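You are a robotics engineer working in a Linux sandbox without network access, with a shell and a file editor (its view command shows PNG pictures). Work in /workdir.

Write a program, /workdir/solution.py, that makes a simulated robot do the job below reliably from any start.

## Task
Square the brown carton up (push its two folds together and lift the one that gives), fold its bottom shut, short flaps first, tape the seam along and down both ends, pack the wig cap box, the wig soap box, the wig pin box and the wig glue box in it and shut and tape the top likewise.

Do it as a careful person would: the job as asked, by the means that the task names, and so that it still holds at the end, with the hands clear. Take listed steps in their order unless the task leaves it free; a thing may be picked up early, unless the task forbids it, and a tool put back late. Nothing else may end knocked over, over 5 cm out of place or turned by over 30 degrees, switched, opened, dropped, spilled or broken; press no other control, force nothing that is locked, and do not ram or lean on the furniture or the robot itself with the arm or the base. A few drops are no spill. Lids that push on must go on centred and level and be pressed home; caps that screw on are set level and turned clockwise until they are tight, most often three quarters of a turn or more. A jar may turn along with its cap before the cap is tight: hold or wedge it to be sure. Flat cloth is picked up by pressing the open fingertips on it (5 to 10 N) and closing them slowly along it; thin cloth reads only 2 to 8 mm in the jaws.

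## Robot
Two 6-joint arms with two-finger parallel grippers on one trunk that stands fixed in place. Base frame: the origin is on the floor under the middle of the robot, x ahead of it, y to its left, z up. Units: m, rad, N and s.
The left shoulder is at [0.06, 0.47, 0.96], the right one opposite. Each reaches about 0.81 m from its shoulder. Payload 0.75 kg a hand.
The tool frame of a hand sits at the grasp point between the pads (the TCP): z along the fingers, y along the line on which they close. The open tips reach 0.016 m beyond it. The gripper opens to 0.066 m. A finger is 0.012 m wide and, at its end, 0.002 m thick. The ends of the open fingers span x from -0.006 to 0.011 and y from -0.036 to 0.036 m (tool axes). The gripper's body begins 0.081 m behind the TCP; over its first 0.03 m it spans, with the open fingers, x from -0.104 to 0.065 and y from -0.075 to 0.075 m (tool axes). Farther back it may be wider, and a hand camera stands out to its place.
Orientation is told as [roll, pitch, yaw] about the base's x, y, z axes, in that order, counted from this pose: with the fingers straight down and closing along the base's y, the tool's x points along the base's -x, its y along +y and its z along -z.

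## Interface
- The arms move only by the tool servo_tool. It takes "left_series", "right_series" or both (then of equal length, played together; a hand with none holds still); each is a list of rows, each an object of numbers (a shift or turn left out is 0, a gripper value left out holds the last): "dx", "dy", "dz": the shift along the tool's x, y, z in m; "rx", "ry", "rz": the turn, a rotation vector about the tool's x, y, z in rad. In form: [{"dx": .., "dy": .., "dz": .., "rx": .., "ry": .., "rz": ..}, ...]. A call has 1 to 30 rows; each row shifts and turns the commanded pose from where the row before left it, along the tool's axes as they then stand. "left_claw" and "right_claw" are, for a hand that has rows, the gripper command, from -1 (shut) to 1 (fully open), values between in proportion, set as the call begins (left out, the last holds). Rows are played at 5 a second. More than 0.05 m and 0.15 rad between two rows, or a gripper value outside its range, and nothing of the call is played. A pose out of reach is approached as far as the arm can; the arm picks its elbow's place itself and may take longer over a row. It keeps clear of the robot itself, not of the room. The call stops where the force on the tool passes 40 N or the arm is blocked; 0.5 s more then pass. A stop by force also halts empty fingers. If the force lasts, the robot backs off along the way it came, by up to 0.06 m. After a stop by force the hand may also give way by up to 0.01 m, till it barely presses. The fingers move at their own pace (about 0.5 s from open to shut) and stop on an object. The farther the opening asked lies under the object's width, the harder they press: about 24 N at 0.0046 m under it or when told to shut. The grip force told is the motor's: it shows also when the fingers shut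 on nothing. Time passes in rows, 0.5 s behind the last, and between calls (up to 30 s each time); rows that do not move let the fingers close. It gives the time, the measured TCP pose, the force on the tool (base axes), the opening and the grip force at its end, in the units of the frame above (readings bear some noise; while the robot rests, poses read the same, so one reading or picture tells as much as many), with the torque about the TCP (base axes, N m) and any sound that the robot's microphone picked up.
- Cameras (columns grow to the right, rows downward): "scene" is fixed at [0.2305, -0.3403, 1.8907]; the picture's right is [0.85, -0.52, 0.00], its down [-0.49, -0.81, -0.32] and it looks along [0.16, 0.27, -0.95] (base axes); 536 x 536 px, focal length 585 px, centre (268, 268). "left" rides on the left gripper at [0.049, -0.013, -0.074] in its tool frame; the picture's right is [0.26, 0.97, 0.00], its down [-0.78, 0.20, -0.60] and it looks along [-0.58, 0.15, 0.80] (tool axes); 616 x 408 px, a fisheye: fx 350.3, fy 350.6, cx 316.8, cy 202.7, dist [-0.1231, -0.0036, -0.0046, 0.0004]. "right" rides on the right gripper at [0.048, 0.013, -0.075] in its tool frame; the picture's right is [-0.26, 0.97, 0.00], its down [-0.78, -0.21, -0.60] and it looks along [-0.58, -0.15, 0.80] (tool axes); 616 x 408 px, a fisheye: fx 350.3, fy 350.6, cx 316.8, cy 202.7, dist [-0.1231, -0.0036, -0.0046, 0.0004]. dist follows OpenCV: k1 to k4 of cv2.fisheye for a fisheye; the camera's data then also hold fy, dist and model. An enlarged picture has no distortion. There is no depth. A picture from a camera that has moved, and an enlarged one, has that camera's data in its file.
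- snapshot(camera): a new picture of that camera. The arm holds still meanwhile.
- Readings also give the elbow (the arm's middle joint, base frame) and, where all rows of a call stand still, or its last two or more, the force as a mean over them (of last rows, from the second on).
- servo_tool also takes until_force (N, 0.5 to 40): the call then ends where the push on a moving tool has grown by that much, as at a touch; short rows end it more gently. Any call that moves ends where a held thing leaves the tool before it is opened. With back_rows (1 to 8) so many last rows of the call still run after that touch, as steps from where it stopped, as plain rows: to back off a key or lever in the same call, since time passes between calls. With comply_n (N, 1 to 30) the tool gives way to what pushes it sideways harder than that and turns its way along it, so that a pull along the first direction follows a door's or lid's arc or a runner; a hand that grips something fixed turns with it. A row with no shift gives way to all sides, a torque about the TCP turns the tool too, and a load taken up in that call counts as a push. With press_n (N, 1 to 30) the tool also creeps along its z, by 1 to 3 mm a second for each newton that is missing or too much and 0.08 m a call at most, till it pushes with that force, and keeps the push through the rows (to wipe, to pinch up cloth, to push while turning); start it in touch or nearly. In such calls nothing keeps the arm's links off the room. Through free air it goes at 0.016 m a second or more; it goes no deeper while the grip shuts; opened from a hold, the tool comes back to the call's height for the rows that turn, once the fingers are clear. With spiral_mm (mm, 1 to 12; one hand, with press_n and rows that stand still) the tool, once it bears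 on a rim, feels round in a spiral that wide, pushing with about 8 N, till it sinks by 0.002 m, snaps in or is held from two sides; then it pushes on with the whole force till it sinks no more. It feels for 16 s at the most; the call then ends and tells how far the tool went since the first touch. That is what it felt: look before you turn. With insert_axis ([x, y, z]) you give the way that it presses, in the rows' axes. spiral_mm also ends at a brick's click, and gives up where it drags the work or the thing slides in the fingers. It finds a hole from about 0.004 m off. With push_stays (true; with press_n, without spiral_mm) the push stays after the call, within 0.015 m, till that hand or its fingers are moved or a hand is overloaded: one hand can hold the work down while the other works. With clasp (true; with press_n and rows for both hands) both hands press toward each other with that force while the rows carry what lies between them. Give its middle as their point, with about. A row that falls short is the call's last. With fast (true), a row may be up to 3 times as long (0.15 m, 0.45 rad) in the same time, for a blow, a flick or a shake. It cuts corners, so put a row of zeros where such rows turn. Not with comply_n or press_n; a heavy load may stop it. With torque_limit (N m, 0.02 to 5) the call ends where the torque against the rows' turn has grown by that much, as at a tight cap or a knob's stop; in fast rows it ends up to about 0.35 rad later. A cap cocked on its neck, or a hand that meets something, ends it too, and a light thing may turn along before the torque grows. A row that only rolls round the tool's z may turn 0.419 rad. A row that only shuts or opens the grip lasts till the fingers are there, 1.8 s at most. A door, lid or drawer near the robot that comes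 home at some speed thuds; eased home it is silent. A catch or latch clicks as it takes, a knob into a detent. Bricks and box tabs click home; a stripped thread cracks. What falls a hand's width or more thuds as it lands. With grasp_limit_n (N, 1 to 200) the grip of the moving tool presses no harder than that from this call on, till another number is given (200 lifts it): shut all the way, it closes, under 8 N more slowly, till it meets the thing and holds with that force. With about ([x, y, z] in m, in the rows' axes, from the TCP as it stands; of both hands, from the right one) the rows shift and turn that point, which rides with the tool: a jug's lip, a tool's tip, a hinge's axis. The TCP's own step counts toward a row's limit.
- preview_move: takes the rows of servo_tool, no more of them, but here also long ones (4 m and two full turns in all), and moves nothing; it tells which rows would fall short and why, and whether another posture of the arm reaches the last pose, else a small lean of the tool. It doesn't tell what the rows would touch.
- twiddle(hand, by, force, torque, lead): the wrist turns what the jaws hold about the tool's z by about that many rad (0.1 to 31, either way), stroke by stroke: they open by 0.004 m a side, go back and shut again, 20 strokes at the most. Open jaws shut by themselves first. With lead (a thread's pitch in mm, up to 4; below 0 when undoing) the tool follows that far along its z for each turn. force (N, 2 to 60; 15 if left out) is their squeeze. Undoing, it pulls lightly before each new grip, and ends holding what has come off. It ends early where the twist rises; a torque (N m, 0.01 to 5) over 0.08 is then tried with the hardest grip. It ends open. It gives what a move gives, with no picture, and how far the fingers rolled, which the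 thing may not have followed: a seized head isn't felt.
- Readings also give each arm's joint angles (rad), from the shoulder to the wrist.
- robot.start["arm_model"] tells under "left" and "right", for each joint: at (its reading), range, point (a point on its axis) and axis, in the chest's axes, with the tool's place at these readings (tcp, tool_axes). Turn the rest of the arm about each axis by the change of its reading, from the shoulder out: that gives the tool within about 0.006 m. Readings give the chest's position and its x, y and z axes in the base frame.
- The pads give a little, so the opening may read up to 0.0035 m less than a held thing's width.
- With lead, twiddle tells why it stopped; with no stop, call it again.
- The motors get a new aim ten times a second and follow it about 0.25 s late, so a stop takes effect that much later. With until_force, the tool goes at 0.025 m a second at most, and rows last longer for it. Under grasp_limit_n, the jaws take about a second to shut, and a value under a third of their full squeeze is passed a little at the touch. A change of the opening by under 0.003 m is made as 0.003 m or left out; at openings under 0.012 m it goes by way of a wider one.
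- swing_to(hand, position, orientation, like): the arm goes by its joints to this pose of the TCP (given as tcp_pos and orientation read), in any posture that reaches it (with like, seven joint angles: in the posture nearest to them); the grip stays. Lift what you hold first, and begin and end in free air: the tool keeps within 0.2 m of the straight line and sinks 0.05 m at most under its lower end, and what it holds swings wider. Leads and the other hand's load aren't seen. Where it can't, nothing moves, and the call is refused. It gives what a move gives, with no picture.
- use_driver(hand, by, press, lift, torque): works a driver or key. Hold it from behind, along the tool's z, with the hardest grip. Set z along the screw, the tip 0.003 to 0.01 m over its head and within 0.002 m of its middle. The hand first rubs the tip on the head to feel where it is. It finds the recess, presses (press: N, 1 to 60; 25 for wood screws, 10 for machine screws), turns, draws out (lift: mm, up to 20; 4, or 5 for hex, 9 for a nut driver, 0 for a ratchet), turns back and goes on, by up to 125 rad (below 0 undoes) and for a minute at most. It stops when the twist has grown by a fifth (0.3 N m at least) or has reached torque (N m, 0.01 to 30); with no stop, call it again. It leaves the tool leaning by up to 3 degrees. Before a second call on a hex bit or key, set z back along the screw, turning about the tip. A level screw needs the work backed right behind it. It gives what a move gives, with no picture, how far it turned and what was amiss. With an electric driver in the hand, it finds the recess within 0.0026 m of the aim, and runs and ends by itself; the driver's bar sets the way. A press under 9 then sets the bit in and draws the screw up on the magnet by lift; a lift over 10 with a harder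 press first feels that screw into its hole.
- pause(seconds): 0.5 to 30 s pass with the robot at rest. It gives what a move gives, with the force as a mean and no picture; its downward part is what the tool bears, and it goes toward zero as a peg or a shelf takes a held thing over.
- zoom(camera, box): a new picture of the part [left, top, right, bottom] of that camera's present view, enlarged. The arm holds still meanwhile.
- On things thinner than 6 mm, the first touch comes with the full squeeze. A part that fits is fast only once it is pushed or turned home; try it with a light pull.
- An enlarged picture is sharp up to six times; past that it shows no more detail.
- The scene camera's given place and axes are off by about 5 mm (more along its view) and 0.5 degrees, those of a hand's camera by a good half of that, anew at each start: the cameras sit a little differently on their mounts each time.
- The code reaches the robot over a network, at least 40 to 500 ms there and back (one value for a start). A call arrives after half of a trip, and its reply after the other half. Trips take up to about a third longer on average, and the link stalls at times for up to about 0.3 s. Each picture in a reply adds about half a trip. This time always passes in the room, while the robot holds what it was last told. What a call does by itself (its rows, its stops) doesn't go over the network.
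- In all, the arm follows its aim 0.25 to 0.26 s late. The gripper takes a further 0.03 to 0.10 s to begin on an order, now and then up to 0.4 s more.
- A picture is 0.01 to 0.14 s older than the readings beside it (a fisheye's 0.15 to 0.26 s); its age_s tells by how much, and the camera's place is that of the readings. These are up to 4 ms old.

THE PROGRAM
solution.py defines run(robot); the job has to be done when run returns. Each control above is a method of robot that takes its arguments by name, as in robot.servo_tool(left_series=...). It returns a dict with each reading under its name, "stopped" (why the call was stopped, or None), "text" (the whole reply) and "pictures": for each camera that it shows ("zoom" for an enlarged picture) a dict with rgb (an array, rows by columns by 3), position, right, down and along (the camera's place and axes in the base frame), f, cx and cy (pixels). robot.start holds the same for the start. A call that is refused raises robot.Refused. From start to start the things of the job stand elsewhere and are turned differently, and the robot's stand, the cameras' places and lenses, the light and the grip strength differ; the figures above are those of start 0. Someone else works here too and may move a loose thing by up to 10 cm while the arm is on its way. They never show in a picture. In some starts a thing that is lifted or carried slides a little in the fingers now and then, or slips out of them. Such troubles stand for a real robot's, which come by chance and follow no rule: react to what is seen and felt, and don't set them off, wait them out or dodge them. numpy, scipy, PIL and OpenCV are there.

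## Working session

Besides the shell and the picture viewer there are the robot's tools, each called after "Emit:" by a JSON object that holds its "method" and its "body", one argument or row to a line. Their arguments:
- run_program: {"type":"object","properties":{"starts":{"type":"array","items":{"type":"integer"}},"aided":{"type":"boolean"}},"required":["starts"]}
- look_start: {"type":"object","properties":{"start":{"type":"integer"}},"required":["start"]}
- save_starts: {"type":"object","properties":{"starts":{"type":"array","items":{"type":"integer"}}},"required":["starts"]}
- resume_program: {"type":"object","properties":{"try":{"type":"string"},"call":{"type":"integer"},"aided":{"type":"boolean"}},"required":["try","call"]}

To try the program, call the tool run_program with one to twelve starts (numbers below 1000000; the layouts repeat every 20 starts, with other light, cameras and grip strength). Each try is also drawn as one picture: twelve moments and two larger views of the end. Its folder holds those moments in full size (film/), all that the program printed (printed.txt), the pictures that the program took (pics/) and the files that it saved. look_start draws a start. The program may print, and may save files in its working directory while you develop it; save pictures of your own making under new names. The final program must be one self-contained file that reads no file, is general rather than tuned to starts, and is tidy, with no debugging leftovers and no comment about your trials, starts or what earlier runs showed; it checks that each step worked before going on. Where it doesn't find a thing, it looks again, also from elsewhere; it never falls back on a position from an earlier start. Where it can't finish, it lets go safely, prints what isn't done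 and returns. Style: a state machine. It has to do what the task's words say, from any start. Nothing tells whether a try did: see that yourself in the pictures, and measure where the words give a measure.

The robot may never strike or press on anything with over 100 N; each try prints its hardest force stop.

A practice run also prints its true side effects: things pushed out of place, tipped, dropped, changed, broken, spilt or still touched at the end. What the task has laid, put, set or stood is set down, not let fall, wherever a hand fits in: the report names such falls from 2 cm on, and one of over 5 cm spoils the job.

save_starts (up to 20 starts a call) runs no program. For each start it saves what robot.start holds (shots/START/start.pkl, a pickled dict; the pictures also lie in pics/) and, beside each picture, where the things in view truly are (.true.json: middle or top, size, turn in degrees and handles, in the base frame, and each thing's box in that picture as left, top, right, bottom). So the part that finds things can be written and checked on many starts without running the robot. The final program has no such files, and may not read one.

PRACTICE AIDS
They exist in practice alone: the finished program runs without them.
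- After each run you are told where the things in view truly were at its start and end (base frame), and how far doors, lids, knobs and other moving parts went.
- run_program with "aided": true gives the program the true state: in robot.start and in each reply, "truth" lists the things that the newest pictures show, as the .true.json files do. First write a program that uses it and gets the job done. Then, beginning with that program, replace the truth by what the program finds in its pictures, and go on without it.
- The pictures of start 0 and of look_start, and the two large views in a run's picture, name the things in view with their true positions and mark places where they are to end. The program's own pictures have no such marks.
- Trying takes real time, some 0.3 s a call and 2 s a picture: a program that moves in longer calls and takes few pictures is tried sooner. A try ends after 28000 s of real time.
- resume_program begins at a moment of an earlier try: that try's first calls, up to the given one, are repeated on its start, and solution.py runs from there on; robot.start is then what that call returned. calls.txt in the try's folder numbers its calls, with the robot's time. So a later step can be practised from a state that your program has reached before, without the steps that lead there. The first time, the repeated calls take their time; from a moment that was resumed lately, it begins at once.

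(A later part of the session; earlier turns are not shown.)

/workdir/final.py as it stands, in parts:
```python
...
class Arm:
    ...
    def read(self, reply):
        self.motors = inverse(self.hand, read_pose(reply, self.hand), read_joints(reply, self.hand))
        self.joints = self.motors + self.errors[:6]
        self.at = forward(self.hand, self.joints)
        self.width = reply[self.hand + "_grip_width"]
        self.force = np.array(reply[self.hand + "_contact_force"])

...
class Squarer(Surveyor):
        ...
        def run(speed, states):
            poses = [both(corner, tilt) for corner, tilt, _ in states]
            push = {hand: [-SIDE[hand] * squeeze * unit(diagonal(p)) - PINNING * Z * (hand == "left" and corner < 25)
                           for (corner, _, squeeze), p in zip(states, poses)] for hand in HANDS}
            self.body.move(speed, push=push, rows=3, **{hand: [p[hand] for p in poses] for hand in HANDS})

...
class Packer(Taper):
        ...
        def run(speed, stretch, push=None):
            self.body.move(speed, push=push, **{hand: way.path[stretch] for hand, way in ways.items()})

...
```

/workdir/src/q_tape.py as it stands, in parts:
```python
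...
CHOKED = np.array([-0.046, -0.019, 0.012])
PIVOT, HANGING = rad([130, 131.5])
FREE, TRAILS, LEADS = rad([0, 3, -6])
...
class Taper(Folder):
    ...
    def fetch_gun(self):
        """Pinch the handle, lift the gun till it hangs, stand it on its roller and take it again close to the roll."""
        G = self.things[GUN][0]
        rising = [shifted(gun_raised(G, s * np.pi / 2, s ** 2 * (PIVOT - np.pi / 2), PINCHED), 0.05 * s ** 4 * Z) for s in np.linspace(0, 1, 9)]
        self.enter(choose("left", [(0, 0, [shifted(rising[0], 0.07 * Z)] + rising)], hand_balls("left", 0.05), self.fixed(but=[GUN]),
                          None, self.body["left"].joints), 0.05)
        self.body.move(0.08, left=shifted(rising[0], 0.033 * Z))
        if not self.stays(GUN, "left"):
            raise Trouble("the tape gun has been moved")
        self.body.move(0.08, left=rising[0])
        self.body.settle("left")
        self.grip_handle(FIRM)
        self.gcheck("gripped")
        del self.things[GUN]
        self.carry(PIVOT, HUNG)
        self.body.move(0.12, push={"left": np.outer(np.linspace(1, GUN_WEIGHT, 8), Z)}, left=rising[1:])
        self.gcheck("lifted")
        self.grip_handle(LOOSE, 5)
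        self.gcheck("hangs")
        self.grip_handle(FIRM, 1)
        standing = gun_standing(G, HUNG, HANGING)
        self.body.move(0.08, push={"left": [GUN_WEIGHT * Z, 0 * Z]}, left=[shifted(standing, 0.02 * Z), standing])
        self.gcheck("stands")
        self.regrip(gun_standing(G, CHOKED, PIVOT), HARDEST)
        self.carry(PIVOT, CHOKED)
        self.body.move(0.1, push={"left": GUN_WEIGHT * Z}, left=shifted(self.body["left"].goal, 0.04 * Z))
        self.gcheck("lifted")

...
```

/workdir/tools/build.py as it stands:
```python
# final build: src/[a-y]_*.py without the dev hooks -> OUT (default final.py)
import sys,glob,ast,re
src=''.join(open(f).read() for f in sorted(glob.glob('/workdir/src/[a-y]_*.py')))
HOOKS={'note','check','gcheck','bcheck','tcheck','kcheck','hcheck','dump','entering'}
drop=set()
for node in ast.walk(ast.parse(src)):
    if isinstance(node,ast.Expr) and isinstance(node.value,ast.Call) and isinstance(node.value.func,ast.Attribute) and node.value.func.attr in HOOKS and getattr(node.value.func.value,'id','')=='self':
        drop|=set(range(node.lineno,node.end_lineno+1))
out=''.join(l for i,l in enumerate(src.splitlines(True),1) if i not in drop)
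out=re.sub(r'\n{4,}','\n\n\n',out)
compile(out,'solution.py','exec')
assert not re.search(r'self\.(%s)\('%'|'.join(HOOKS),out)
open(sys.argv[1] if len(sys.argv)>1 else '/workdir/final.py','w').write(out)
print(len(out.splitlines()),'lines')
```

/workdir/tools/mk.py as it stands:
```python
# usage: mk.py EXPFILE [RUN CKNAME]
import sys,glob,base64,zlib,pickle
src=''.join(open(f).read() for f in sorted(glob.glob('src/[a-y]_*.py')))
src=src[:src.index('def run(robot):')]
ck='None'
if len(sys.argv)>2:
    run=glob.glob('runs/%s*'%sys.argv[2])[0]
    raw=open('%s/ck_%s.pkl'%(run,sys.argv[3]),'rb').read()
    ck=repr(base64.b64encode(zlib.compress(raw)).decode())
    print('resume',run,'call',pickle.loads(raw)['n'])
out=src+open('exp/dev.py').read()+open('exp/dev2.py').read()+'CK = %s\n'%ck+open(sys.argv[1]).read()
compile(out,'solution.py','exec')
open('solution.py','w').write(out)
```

```bash
cd /workdir && grep -n "HANGING" src/*.py | cut -c1-160; sed -i 's/^PIVOT, HANGING = /PIVOT, SWUNG = /; s/gun_standing(G, HUNG, HANGING)/gun_standing(G, HUNG, SWUNG)/' src/q_tape.py
cat > tools/lint.py <<'E'
# lint.py: duplicate top-level names / methods, unused names in the final build
import ast,collections,subprocess
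subprocess.run(['python3','/workdir/tools/build.py','/tmp/final.py'],check=True)
src=open('/tmp/final.py').read(); t=ast.parse(src); loads=collections.Counter(); defs=collections.Counter()
for n in ast.walk(t):
    if isinstance(n,ast.Name) and isinstance(n.ctx,ast.Load): loads[n.id]+=1
    if isinstance(n,ast.Attribute) and isinstance(n.ctx,ast.Load): loads[n.attr]+=1
    if isinstance(n,ast.Constant) and isinstance(n.value,str): loads[n.value]+=1
for n in t.body:
    if isinstance(n,ast.Assign):
        for tg in n.targets:
            for m in ast.walk(tg):
                if isinstance(m,ast.Name): defs[m.id]+=1
    if isinstance(n,(ast.FunctionDef,ast.ClassDef)): defs[n.name]+=1
    if isinstance(n,ast.ClassDef) and (n.bases and n.bases[0].id not in ('Exception','Trouble') or n.name=='Bench'):
        for m in n.body:
            if isinstance(m,ast.FunctionDef) and m.name!='__init__': defs['.'+m.name]+=1
print('DUPLICATES',[k for k,v in defs.items() if v>1]); print('unused',[k for k in defs if not loads[k.strip('.')]])
for n in ast.walk(t):
    if isinstance(n,ast.FunctionDef):
        st={m.id for m in ast.walk(n) if isinstance(m,ast.Name) and isinstance(m.ctx,ast.Store)}
        u=st-{m.id for m in ast.walk(n) if isinstance(m,ast.Name) and isinstance(m.ctx,ast.Load)}-{'_'}
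        if u: print('unused local',n.name,u)
E
python3 tools/lint.py; timeout 500 python3 tools/dry.py 3 2>&1 | tail -3; python3 tools/mk.py exp/x1.py; for s in 86 116; do grep -h "TROUBLE\|^STATE" runs/112_start$s/log.txt | sed 's/STATE //; s/\[.*//' | tr -s ' ' | tr '\n' ' ' | cut -c1-420; echo; done
```

```text
src/p_flaps.py:6:HANGING = rad(62)
src/p_flaps.py:23:            share = np.clip(angle / HANGING, 0, 1) ** late
src/p_flaps.py:34:            swing = [grip(rolled(s * HANGING, 0.025 * min(3 * s, 1), late), pitch + s * (rad(30) - pitch), *hold) for s in np.linspace(0, 1, 1
src/q_tape.py:9:PIVOT, HANGING = rad([130, 131.5])
src/q_tape.py:128:        standing = gun_standing(G, HUNG, HANGING)
2278 lines
DUPLICATES []
unused []
  stow_box soa   14s cpu 0.3 R 12 
  stow_box pin   13s cpu 0.1 R 18 
  total 860 s, cpu 18
survey  look  drag  look  square_up   TROUBLE the right fingertip doesn't meet its fold retreat  look  drag  look  square_up  look  stand_up   TROUBLE the right hand can't get at its work retreat  look  stand_up   TROUBLE the right hand can't get at its work retreat  look  stand_up   TROUBLE the right hand can't get at its work retreat  look  

survey  look  square_up   TROUBLE the flat carton doesn't open retreat  look  square_up   TROUBLE the flat carton doesn't open retreat  look  drag  look  square_up  look  stand_up   TROUBLE the right hand can't get at its work retreat  look  stand_up   TROUBLE the right hand can't get at its work retreat  look  stand_up   TROUBLE the right hand can't get at its work retreat  look  
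```

```bash
cd /workdir && sed -n 1,200p src/n_square.py; for s in 86 116; do awk '/STATE square_up/{p=1} /STATE (retreat|look)/{p=0} p' runs/112_start$s/log.txt | grep -v travel | cut -c1-175; done
```

```text
# ---------------------------------------------------------------- squaring the carton up

LYING = np.column_stack([Y, Z, X])
# for each attempt: the buckling force, and how far under the fold's hinge the right tip is to bear
BUCKLING = ((24, 0.0019), (26, 0.0024), (28, 0.0014))
# the corner's angle, the lower long wall's tilt, and the share of the buckling force
OPENING = ((0, 0, 0.42), (2, -2.3, 0.55), (2, -4.6, 0.8), (2, -6.2, 1), (9, -4.5, 1), (22, 0, 0.52))
CORNERS = (8, 20, 30, 45, 60, 75, 90, 101, 112, 122, 129, 131)
TILTS = (0, 0, 0, 2, 4, 6, 9, 11, 22, 32, 39, 41)
PUSHES = (24, 13, 10, 7, 6, 5, 4, 4, 4, 4, 4, 5)
EASING = ((120, 32), (108, 20), (96, 8), (88, 0))
LEAVING = ((0.02, 0.01), (0.03, 0.06))
SQUARED_Y, EDGE, BESIDE, PINNING = 0.06, 0.0055, 0.011, 8


class Squarer(Surveyor):

    def flat_shift(self):
        """How far to drag the flat carton, so that it is within easy reach and leaves both hands room."""
        k = self.carton
        left_hand = apply(k.T, [(y, 0.055, -0.031) for y in np.arange(0.281, 0, -0.035)])
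        right_side = apply(k.T, [(-0.185, 0, -0.127), (-0.185, 0, 0.127)] + [(y, 0, 0) for y in np.arange(-0.205, 0, 0.05)])

        def cost(shift):
            camera, *knuckles = distances(left_hand + shift, parts(GUN, *self.things[GUN])) - 0.016
            return (tight(camera, 0.03) / 3 + tight(min(knuckles), 0.025)
                    + tight(distances(right_side + shift, [self.things["order tray"]]).min(), 0.018)
                    + (max(abs(k.T[0, 3] + shift[0] - 0.412) - 0.008, 0) / 0.012) ** 2 + (shift[1] / 0.06) ** 2)

        best = min(grid(0.18, 0.005) * [1, 0.6, 0], key=cost)
        return best * (cost(0 * best) > cost(best) + 1.5)

    def drag_flat(self):
        """Press the flat carton down with open fingertips, ahead of its middle, and pull it along the table."""
        k, shift = self.carton, self.flat_shift()
        top = np.r_[(k.T[:3, 3] + 0.075 * unit(shift))[:2], TABLE + 0.017]
        ways = []
        for hand in HANDS:
            out, options = unit((top - shoulder(hand)) * [1, 1, 0]), []
            for lean in (0, 6, 12):
                at = tip_pose(top, aim(out * np.sin(rad(lean)) - Z * np.cos(rad(lean)), np.cross(Z, out)))
                options.append((lean, (lean / 8) ** 2, [shifted(at, d) for d in (0.03 * Z, 0 * Z, shift - 0.005 * Z, shift + 0.03 * Z)]))
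            ways.append(choose(hand, options, hand_balls(hand, 0.045), self.fixed(), None, self.body[hand].joints))
        way = min(ways, key=lambda way: way.cost)
        hand = way.hand
        self.enter(way, 0.045)
        self.body.move(0.06, **{hand: way.path[1]})
        self.body.land(**{hand: -9 * Z})
        self.body.move(0.03, push={hand: [-7 * Z, 3 * unit(shift) - 7 * Z]}, **{hand: [shifted(self.body[hand].goal, s * shift) for s in (0.1, 1)]})
        self.body.move(0.08, push={hand: 0 * Z}, **{hand: way.path[3]})
        self.carton = k.at(shifted(k.T, shift))

    def square(self, attempt):
        """Push the two folds together, lift one, bend the carton well past square and let it spring back.

        The right arm can't begin to lift while it pushes hard, so the push grows as the fold rises.
        """
        k = self.carton
        across = unit(k.T[:3, 0] * [1, 1, 0])
        foot = np.r_[k.panels()["front"][0][:2, 3], TABLE] - across * LENGTH / 2
        begun = np.degrees(k.corner) if k.corner > rad(12) else 0
        force, under = BUCKLING[attempt % len(BUCKLING)]
        opening = [(begun, 0, np.interp(begun, CORNERS, PUSHES))] if begun else list(np.array(OPENING) * (1, 1, force))
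        bending = [stage for stage in zip(CORNERS, TILTS, PUSHES) if stage[0] > 1.2 * opening[-1][0]]
        free = distances(foot + np.outer((-0.127, 0, 0.127), np.cross(across, Z)), [self.things["order tray"]]).min() - 0.012
        slide = 0 if begun else np.clip(foot[1] + LENGTH / 2 - min(SQUARED_Y, self.things[GUN][0][1, 3] - 0.3), 0, max(free, 0))
        found = {hand: np.zeros(3) for hand in HANDS}

        def fold(hand, corner, tilt, key, off=0.0, up=0.0):
            """The pose that puts the edge of the shut fingertips on a fold's hinge."""
            (lean, flip, more), rise = key, max(corner, 2) - tilt
            if hand == "left":
                reach = LENGTH * np.array([np.cos(rad(tilt)), np.sin(rad(tilt))])
                steep, lean = np.interp(corner, (25, 90), (71, 42 + more)), lean - np.interp(corner, (25, 90), (0, 10))
            else:
                steep = np.interp(corner, (15, 35, 90, 160), (60 + more, 54, 52, 35))
                reach = WIDTH * np.array([-np.cos(rad(rise)), np.sin(rad(rise))])
            reach += LENGTH * np.array([1 - np.cos(rad(tilt)), -np.sin(rad(tilt))]) * (tilt < 0)
            tip = foot + found[hand] + (reach[0] + SIDE[hand] * off - np.interp(rise, (22, 80), (0, slide))) * across + (reach[1] + CARD + up) * Z
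            fingers = -SIDE[hand] * across * np.cos(rad(steep)) - Z * np.sin(rad(steep))
            return tip_pose(tip, rot(across, -rad(lean)) @ aim(fingers, flip * SIDE[hand] * np.cross(across, Z)), -EDGE * flip)

        def shaped(corner, tilt):
            state = Carton(pose(R=rot(np.cross(across, Z), rad(tilt)) @ aim(np.cross(across, Z), Z)), rad(max(corner, 2)))
            left = apply(state.panels()["front"][0], [LENGTH / 2, 0, -CARD / 2])
            return state.at(shifted(state.T, apply(fold("left", corner, tilt, (0, 1, 0)), [-EDGE, 0, TIP]) - left)).blocks()

        def lying(corner, share):
            middle = foot + (LENGTH / 2 - share * slide - WIDTH / 2 * np.cos(rad(corner))) * across
            return Carton(k.T, rad(corner)).on_table(aim(np.cross(across, Z), Z), middle)

        ways, course = {}, [stage[:2] for stage in opening + bending] + list(EASING)
        scene = [([], [])] * 2 + [([], shaped(*s)) for s in course]
        for hand, leans in (("left", (15, 25, 35)), ("right", (0, 10, 20, 30))):
            keys = [(lean, flip, more) for lean in leans for flip in (1, -1) for more in (0, 8)]
            options = [(key, ((key[0] - leans[0]) / 20) ** 2 + 0.5 * (key[1] < 0) + key[2] / 10,
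                        [fold(hand, begun, 0, key, BESIDE, up) for up in (0.04, 0)] + [fold(hand, *s, key) for s in course]
                        + [fold(hand, 88, 0, key, *step) for step in LEAVING]) for key in keys]
            ways[hand] = choose(hand, options, hand_balls(hand, 0), self.fixed(but=TRAYS), lambda key: scene, self.body[hand].joints)
        for way in ways.values():
            self.enter(way, 0.0)

        def both(corner, tilt, off=0.0, up=0.0):
            return {hand: fold(hand, corner, tilt, way.key, off, up) for hand, way in ways.items()}

        def diagonal(poses):
            left, right = (apply(poses[hand], [-EDGE * ways[hand].key[1], 0, TIP]) for hand in HANDS)
            return left - right

        def span():
            return np.linalg.norm(diagonal({hand: self.body[hand].at for hand in HANDS}))

        def run(speed, states):
            poses = [both(corner, tilt) for corner, tilt, _ in states]
            push = {hand: [-SIDE[hand] * squeeze * unit(diagonal(p)) - PINNING * Z * (hand == "left" and corner < 25)
                           for (corner, _, squeeze), p in zip(states, poses)] for hand in HANDS}
            self.body.move(speed, push=push, rows=3, **{hand: [p[hand] for p in poses] for hand in HANDS})

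        def over_table(hand, T):
            return apply(T, [EDGE * ways[hand].key[1], 0, TIP])[2] - TABLE

        def close_in():
            """Push the flat carton against the pinned left tip, at a height where the right one slips neither over nor under."""
            wanted = found["right"][2] - under
            self.body.move(0.05, push={"right": 0 * Z}, **both(0, 0))
            self.body.settle("right", within=0.001)
            found["right"] += (found["left"] - found["right"]) @ across * across
            for beyond in (0.005, 0.002, 0.002, 0.002, 0.002):
                self.body.move(0.02, right=both(0, 0, -beyond)["right"])
                miss = self.body["right"].miss()
                found["right"] += (miss @ across + beyond) * across
                self.body["right"].yield_to(both(0, 0)["right"])
                high = found["right"][2] + miss[2] - wanted
                self.note("high", round(high * 1000, 1), (miss * 1000).round(1))
                if abs(high) < 0.0012:
                    return
                found["right"][2] -= np.clip(0.7 * high, -0.001, 0.002)
                self.body.move(0.03, right=both(0, 0, 0.006)["right"])
                self.body.settle("right", within=0.001)
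            raise Trouble("the right fingertip doesn't meet its fold")

        def buckle():
            """Pinch the flat carton between the fingertips and lift the right fold."""
            close_in()
            run(0.03, opening[:1])
            flat = span()
            self.check("pressed")
            if abs(flat - LENGTH - WIDTH) > 0.014 or self.body["left"].miss()[2] > 0.002:
                raise Trouble("the fingertips don't bear on the folds")
            run(0.02, opening[1:])
            self.note("span", round(flat * 1000, 1), round(span() * 1000, 1), {hand: (1000 * off).round(1) for hand, off in found.items()})
            self.check("opening")
            if not flat - 0.014 < span() < flat - 0.0025:
                raise Trouble("the flat carton doesn't open")

        beside, feeling = both(begun, 0, BESIDE), HANDS[:1 if begun else 2]
        self.body.move(0.05, **{hand: shifted(T, (0.004 - over_table(hand, T)) * Z * (hand in feeling)) for hand, T in beside.items()})
        self.body.land(**{hand: -PINNING * Z for hand in feeling})
        for hand in feeling:
            T = self.body[hand].goal
            found[hand] = np.r_[(T - beside[hand])[:2, 3], over_table(hand, T)] + SIDE[hand] * BESIDE * across
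        self.note("table", {hand: (1000 * off).round(1) for hand, off in found.items()})
        if max(off[2] for off in found.values()) > 0.005:
            raise Trouble("a hand has come down on something")
        self.maybe += [lying(corner, share) for corner, share in ((90, 1), (70, 1), (45, 0.5), (20, 0))]
        if begun:
            found["right"][:2] = found["left"][:2]
        else:
            buckle()
        run(0.045, opening * bool(begun) + bending)
        self.check("opened")
        self.robot.pause(seconds=17)
        self.check("held")
        run(0.06, [(*state, 1) for state in EASING])
        self.body.move(0.08, push={hand: 0 * Z for hand in HANDS}, **{hand: [both(88, 0, *step)[hand] for step in LEAVING] for hand in HANDS})
        self.carton = lying(90, 1)
STATE square_up [72 t106]
    left (15, -1, 8) cost 4.5 gap 11 graze 6 [-0.05  0.22  2.4  -0.94  0.4  -0.72] [-0.3   0.37  2.2  -1.24  0.67 -0.79]
    right (0, 1, 0) cost 1.1 gap 14 graze 32 [ 0.82  0.69  1.53  0.63  0.62 -1.21] [ 0.71  0.31  1.62  0.67  0.86 -1.22]
    table {'left': array([-3. , 11.4, -1.6]), 'right': array([  0.6, -12.4,   0.3])}
    high -1.5 [ 2.7 -5.  -3.4]
    high -1.3 [-0.6 -2.1 -4.2]
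    high 1.3 [ 0.2 -1.9 -2.5]
    high 1.5 [-0.8 -1.9 -1.3]
    high -1.3 [-0.8 -2.4 -3.1]
    TROUBLE the right fingertip doesn't meet its fold
STATE square_up [125 t210]
    left (15, -1, 8) cost 4.5 gap 11 graze 6 [-0.04  0.23  2.39 -0.93  0.4  -0.73] [-0.3   0.37  2.19 -1.23  0.67 -0.8 ]
    right (0, 1, 0) cost 1.1 gap 14 graze 32 [ 0.81  0.7   1.51  0.62  0.64 -1.22] [ 0.7   0.32  1.61  0.67  0.87 -1.23]
    table {'left': array([-2.5, 11.1, -1.8]), 'right': array([  1.2, -12.7,  -0. ])}
    high -0.6 [ 3.2 -5.4 -3. ]
  [134 t235] pressed L m 0,0,0 w0 R m 1,0,-3 w0 | true 387,194,746 az90 ez 10,0,0 co2 fl 0,0,0,0
    span 370.4 360.9 {'left': array([-2.5, 11.1, -1.8]), 'right': array([ 1.1, 10.6, -0. ])}
  [135 t239] opening L m 1,0,0 w0 R m -1,5,12 w0 | true 387,201,778 az90 ez 10,0,0 co27 fl 0,0,0,0
  [137 t247] opened L m -2,-2,0 w0 R m -3,4,2 w0 | true 385,73,892 az90 ez 10,0,0 co135 fl 0,0,0,0
  [138 t265] held L m -2,-2,0 w0 R m -3,4,2 w0 | true 386,71,894 az90 ez 10,0,0 co135 fl 0,0,0,0
STATE square_up [58 t91]
    left (15, -1, 8) cost 3.4 gap 21 graze 6 [-0.2   0.27  2.3  -0.86  0.36 -0.94] [-0.37  0.42  2.09 -1.21  0.65 -0.9 ]
    right (0, 1, 8) cost 1.1 gap 23 graze 32 [ 0.76  0.66  1.53  0.42  0.73 -1.1 ] [ 0.62  0.3   1.64  0.69  0.9  -1.31]
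    table {'left': array([-1.9, 10.7,  0.3]), 'right': array([ -0.9, -12.4,   2.1])}
    high -1.0 [ 1.6 -4.8 -2.9]
  [67 t113] pressed L m 0,0,0 w0 R m -1,1,-5 w0 | true 400,147,747 az90 ez 10,0,0 co2 fl 0,0,0,0
    span 368.6 368.4 {'left': array([-1.9, 10.7,  0.3]), 'right': array([-0.9, 10.9,  2.1])}
  [68 t118] opening L m 0,1,0 w0 R m 1,-5,-3 w0 | true 401,150,773 az90 ez 10,0,0 co2 fl 0,0,0,0
    TROUBLE the flat carton doesn't open
STATE square_up [78 t132]
    left (15, -1, 8) cost 3.0 gap 22 graze 6 [-0.16  0.26  2.32 -0.88  0.37 -0.89] [-0.37  0.42  2.1  -1.22  0.65 -0.89]
    right (0, 1, 8) cost 1.1 gap 23 graze 32 [ 0.78  0.68  1.49  0.41  0.74 -1.06] [ 0.63  0.29  1.65  0.69  0.9  -1.31]
    table {'left': array([-2.8, 10.8,  0.5]), 'right': array([ -0.2, -12.6,   2. ])}
    high -2.0 [-0.  -3.9 -4.4]
    high 2.0 [ 0.3 -2.5 -1.4]
    high -0.7 [ 0.2 -2.4 -2.8]
  [93 t184] pressed L m 0,-1,0 w0 R m -2,1,-4 w0 | true 401,159,748 az90 ez 10,0,0 co2 fl 0,0,0,0
    span 368.4 368.4 {'left': array([-2.8, 10.8,  0.5]), 'right': array([-0.2, 11. ,  1.6])}
  [94 t189] opening L m 1,0,0 w0 R m 2,-5,-4 w0 | true 403,162,773 az90 ez 10,0,0 co2 fl 0,0,0,0
    TROUBLE the flat carton doesn't open
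STATE square_up [118 t250]
    left (15, -1, 8) cost 3.1 gap 20 graze 6 [-0.21  0.29  2.26 -0.83  0.39 -0.95] [-0.36  0.44  2.06 -1.17  0.68 -0.9 ]
    right (0, 1, 8) cost 1.0 gap 23 graze 32 [ 0.76  0.63  1.58  0.42  0.69 -1.07] [ 0.64  0.27  1.69  0.69  0.86 -1.27]
    table {'left': array([-0.5, 10.8,  0.4]), 'right': array([ -0.8, -12.4,   1.7])}
    high -2.9 [-0.5 -3.9 -4.3]
    high 1.3 [-0.4 -2.7 -1.1]
    high -1.0 [-0.5 -2.3 -2.5]
  [133 t284] pressed L m 1,0,0 w0 R m 0,0,-3 w0 | true 401,141,746 az88 ez 10,0,0 co2 fl 0,0,0,0
    span 369.5 360.6 {'left': array([-0.5, 10.8,  0.4]), 'right': array([ 0. , 10.9,  1.8])}
  [134 t289] opening L m 0,-1,0 w0 R m 1,4,11 w0 | true 400,148,777 az88 ez 10,0,0 co27 fl 0,0,0,0
  [136 t297] opened L m -3,-3,1 w0 R m -2,3,2 w0 | true 395,42,893 az89 ez 10,0,0 co135 fl 0,0,0,0
  [137 t315] held L m -3,-3,1 w0 R m -2,3,2 w0 | true 397,41,896 az179 ez 10,0,0 co135 fl 0,0,0,0
```

```bash
cd /workdir && ls && ls runs | tail -15 && wc -l src/*.py solution.py
```

```text
exp
final.py
keep
pics
runs
shots
solution.py
src
start0
tools
111_start109
111_start110
111_start111
112_start112
112_start113
112_start114
112_start115
112_start116
112_start117
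112_start118
112_start119
112_start64
112_start83
112_start86
112_start97
   146 src/a_base.py
   210 src/b_arms.py
    88 src/c_carton.py
   179 src/d_plan.py
   147 src/e_eyes.py
   141 src/f_edges.py
   126 src/g_colours.py
   108 src/m_hands.py
   157 src/m_survey.py
   178 src/n_square.py
   149 src/p_flaps.py
   298 src/q_tape.py
   212 src/r_pack.py
   197 src/s_job.py
  2534 solution.py
  4870 total
```

```bash
cd /workdir && cat src/n_square.py
```

```text
# ---------------------------------------------------------------- squaring the carton up

LYING = np.column_stack([Y, Z, X])
# for each attempt: the buckling force, and how far under the fold's hinge the right tip is to bear
BUCKLING = ((24, 0.0019), (26, 0.0024), (28, 0.0014))
# the corner's angle, the lower long wall's tilt, and the share of the buckling force
OPENING = ((0, 0, 0.42), (2, -2.3, 0.55), (2, -4.6, 0.8), (2, -6.2, 1), (9, -4.5, 1), (22, 0, 0.52))
CORNERS = (8, 20, 30, 45, 60, 75, 90, 101, 112, 122, 129, 131)
TILTS = (0, 0, 0, 2, 4, 6, 9, 11, 22, 32, 39, 41)
PUSHES = (24, 13, 10, 7, 6, 5, 4, 4, 4, 4, 4, 5)
EASING = ((120, 32), (108, 20), (96, 8), (88, 0))
LEAVING = ((0.02, 0.01), (0.03, 0.06))
SQUARED_Y, EDGE, BESIDE, PINNING = 0.06, 0.0055, 0.011, 8


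class Squarer(Surveyor):

    def flat_shift(self):
        """How far to drag the flat carton, so that it is within easy reach and leaves both hands room."""
        k = self.carton
        left_hand = apply(k.T, [(y, 0.055, -0.031) for y in np.arange(0.281, 0, -0.035)])
        right_side = apply(k.T, [(-0.185, 0, -0.127), (-0.185, 0, 0.127)] + [(y, 0, 0) for y in np.arange(-0.205, 0, 0.05)])

        def cost(shift):
            camera, *knuckles = distances(left_hand + shift, parts(GUN, *self.things[GUN])) - 0.016
            return (tight(camera, 0.03) / 3 + tight(min(knuckles), 0.025)
                    + tight(distances(right_side + shift, [self.things["order tray"]]).min(), 0.018)
                    + (max(abs(k.T[0, 3] + shift[0] - 0.412) - 0.008, 0) / 0.012) ** 2 + (shift[1] / 0.06) ** 2)

        best = min(grid(0.18, 0.005) * [1, 0.6, 0], key=cost)
        return best * (cost(0 * best) > cost(best) + 1.5)

    def drag_flat(self):
        """Press the flat carton down with open fingertips, ahead of its middle, and pull it along the table."""
        k, shift = self.carton, self.flat_shift()
        top = np.r_[(k.T[:3, 3] + 0.075 * unit(shift))[:2], TABLE + 0.017]
        ways = []
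        for hand in HANDS:
            out, options = unit((top - shoulder(hand)) * [1, 1, 0]), []
            for lean in (0, 6, 12):
                at = tip_pose(top, aim(out * np.sin(rad(lean)) - Z * np.cos(rad(lean)), np.cross(Z, out)))
                options.append((lean, (lean / 8) ** 2, [shifted(at, d) for d in (0.03 * Z, 0 * Z, shift - 0.005 * Z, shift + 0.03 * Z)]))
            ways.append(choose(hand, options, hand_balls(hand, 0.045), self.fixed(), None, self.body[hand].joints))
        way = min(ways, key=lambda way: way.cost)
        hand = way.hand
        self.enter(way, 0.045)
        self.body.move(0.06, **{hand: way.path[1]})
        self.body.land(**{hand: -9 * Z})
        self.body.move(0.03, push={hand: [-7 * Z, 3 * unit(shift) - 7 * Z]}, **{hand: [shifted(self.body[hand].goal, s * shift) for s in (0.1, 1)]})
        self.body.move(0.08, push={hand: 0 * Z}, **{hand: way.path[3]})
        self.carton = k.at(shifted(k.T, shift))

    def square(self, attempt):
        """Push the two folds together, lift one, bend the carton well past square and let it spring back.

        The right arm can't begin to lift while it pushes hard, so the push grows as the fold rises.
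        """
        k = self.carton
        across = unit(k.T[:3, 0] * [1, 1, 0])
        foot = np.r_[k.panels()["front"][0][:2, 3], TABLE] - across * LENGTH / 2
        begun = np.degrees(k.corner) if k.corner > rad(12) else 0
        force, under = BUCKLING[attempt % len(BUCKLING)]
        opening = [(begun, 0, np.interp(begun, CORNERS, PUSHES))] if begun else list(np.array(OPENING) * (1, 1, force))
        bending = [stage for stage in zip(CORNERS, TILTS, PUSHES) if stage[0] > 1.2 * opening[-1][0]]
        free = distances(foot + np.outer((-0.127, 0, 0.127), np.cross(across, Z)), [self.things["order tray"]]).min() - 0.012
        slide = 0 if begun else np.clip(foot[1] + LENGTH / 2 - min(SQUARED_Y, self.things[GUN][0][1, 3] - 0.3), 0, max(free, 0))
        found = {hand: np.zeros(3) for hand in HANDS}

        def fold(hand, corner, tilt, key, off=0.0, up=0.0):
            """The pose that puts the edge of the shut fingertips on a fold's hinge."""
            (lean, flip, more), rise = key, max(corner, 2) - tilt
            if hand == "left":
                reach = LENGTH * np.array([np.cos(rad(tilt)), np.sin(rad(tilt))])
                steep, lean = np.interp(corner, (25, 90), (71, 42 + more)), lean - np.interp(corner, (25, 90), (0, 10))
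            else:
                steep = np.interp(corner, (15, 35, 90, 160), (60 + more, 54, 52, 35))
                reach = WIDTH * np.array([-np.cos(rad(rise)), np.sin(rad(rise))])
            reach += LENGTH * np.array([1 - np.cos(rad(tilt)), -np.sin(rad(tilt))]) * (tilt < 0)
            tip = foot + found[hand] + (reach[0] + SIDE[hand] * off - np.interp(rise, (22, 80), (0, slide))) * across + (reach[1] + CARD + up) * Z
            fingers = -SIDE[hand] * across * np.cos(rad(steep)) - Z * np.sin(rad(steep))
            return tip_pose(tip, rot(across, -rad(lean)) @ aim(fingers, flip * SIDE[hand] * np.cross(across, Z)), -EDGE * flip)

        def shaped(corner, tilt):
            state = Carton(pose(R=rot(np.cross(across, Z), rad(tilt)) @ aim(np.cross(across, Z), Z)), rad(max(corner, 2)))
            left = apply(state.panels()["front"][0], [LENGTH / 2, 0, -CARD / 2])
            return state.at(shifted(state.T, apply(fold("left", corner, tilt, (0, 1, 0)), [-EDGE, 0, TIP]) - left)).blocks()

        def lying(corner, share):
            middle = foot + (LENGTH / 2 - share * slide - WIDTH / 2 * np.cos(rad(corner))) * across
            return Carton(k.T, rad(corner)).on_table(aim(np.cross(across, Z), Z), middle)

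        ways, course = {}, [stage[:2] for stage in opening + bending] + list(EASING)
        scene = [([], [])] * 2 + [([], shaped(*s)) for s in course]
        for hand, leans in (("left", (15, 25, 35)), ("right", (0, 10, 20, 30))):
            keys = [(lean, flip, more) for lean in leans for flip in (1, -1) for more in (0, 8)]
            options = [(key, ((key[0] - leans[0]) / 20) ** 2 + 0.5 * (key[1] < 0) + key[2] / 10,
                        [fold(hand, begun, 0, key, BESIDE, up) for up in (0.04, 0)] + [fold(hand, *s, key) for s in course]
                        + [fold(hand, 88, 0, key, *step) for step in LEAVING]) for key in keys]
            ways[hand] = choose(hand, options, hand_balls(hand, 0), self.fixed(but=TRAYS), lambda key: scene, self.body[hand].joints)
        for way in ways.values():
            self.enter(way, 0.0)

        def both(corner, tilt, off=0.0, up=0.0):
            return {hand: fold(hand, corner, tilt, way.key, off, up) for hand, way in ways.items()}

        def diagonal(poses):
            left, right = (apply(poses[hand], [-EDGE * ways[hand].key[1], 0, TIP]) for hand in HANDS)
            return left - right

        def span():
            return np.linalg.norm(diagonal({hand: self.body[hand].at for hand in HANDS}))

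        def run(speed, states):
            poses = [both(corner, tilt) for corner, tilt, _ in states]
            push = {hand: [-SIDE[hand] * squeeze * unit(diagonal(p)) - PINNING * Z * (hand == "left" and corner < 25)
                           for (corner, _, squeeze), p in zip(states, poses)] for hand in HANDS}
            self.body.move(speed, push=push, rows=3, **{hand: [p[hand] for p in poses] for hand in HANDS})

        def over_table(hand, T):
            return apply(T, [EDGE * ways[hand].key[1], 0, TIP])[2] - TABLE

        def close_in():
            """Push the flat carton against the pinned left tip, at a height where the right one slips neither over nor under."""
            wanted = found["right"][2] - under
            self.body.move(0.05, push={"right": 0 * Z}, **both(0, 0))
            self.body.settle("right", within=0.001)
            found["right"] += (found["left"] - found["right"]) @ across * across
            for beyond in (0.005, 0.002, 0.002, 0.002, 0.002):
                self.body.move(0.02, right=both(0, 0, -beyond)["right"])
                miss = self.body["right"].miss()
                found["right"] += (miss @ across + beyond) * across
                self.body["right"].yield_to(both(0, 0)["right"])
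                high = found["right"][2] + miss[2] - wanted
                self.note("high", round(high * 1000, 1), (miss * 1000).round(1))
                if abs(high) < 0.0012:
                    return
                found["right"][2] -= np.clip(0.7 * high, -0.001, 0.002)
                self.body.move(0.03, right=both(0, 0, 0.006)["right"])
                self.body.settle("right", within=0.001)
            raise Trouble("the right fingertip doesn't meet its fold")

        def buckle():
            """Pinch the flat carton between the fingertips and lift the right fold."""
            close_in()
            run(0.03, opening[:1])
            flat = span()
            self.check("pressed")
            if abs(flat - LENGTH - WIDTH) > 0.014 or self.body["left"].miss()[2] > 0.002:
                raise Trouble("the fingertips don't bear on the folds")
            run(0.02, opening[1:])
            self.note("span", round(flat * 1000, 1), round(span() * 1000, 1), {hand: (1000 * off).round(1) for hand, off in found.items()})
            self.check("opening")
            if not flat - 0.014 < span() < flat - 0.0025:
                raise Trouble("the flat carton doesn't open")

        beside, feeling = both(begun, 0, BESIDE), HANDS[:1 if begun else 2]
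        self.body.move(0.05, **{hand: shifted(T, (0.004 - over_table(hand, T)) * Z * (hand in feeling)) for hand, T in beside.items()})
        self.body.land(**{hand: -PINNING * Z for hand in feeling})
        for hand in feeling:
            T = self.body[hand].goal
            found[hand] = np.r_[(T - beside[hand])[:2, 3], over_table(hand, T)] + SIDE[hand] * BESIDE * across
        self.note("table", {hand: (1000 * off).round(1) for hand, off in found.items()})
        if max(off[2] for off in found.values()) > 0.005:
            raise Trouble("a hand has come down on something")
        self.maybe += [lying(corner, share) for corner, share in ((90, 1), (70, 1), (45, 0.5), (20, 0))]
        if begun:
            found["right"][:2] = found["left"][:2]
        else:
            buckle()
        run(0.045, opening * bool(begun) + bending)
        self.check("opened")
        self.robot.pause(seconds=17)
        self.check("held")
        run(0.06, [(*state, 1) for state in EASING])
        self.body.move(0.08, push={hand: 0 * Z for hand in HANDS}, **{hand: [both(88, 0, *step)[hand] for step in LEAVING] for hand in HANDS})
        self.carton = lying(90, 1)
```

```bash
cd /workdir && python3 tools/mk.py exp/x1.py && python3 tools/lint.py && python3 tools/dry.py 3 2>&1 | tail -8; cat exp/x1.py
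```

```text
2278 lines
DUPLICATES []
unused []
layout 3 [0.5   0.265]
  tape [0.384 0.129] pack [0.37 0.08] drag [-0.095  0.015]
  park            6s cpu 0.3 tl 10 
  stow_box cap   11s cpu 0.3 R 18 
  stow_box soa   14s cpu 0.3 R 12 
  stow_box pin   13s cpu 0.1 R 18 
  total 860 s, cpu 16
```

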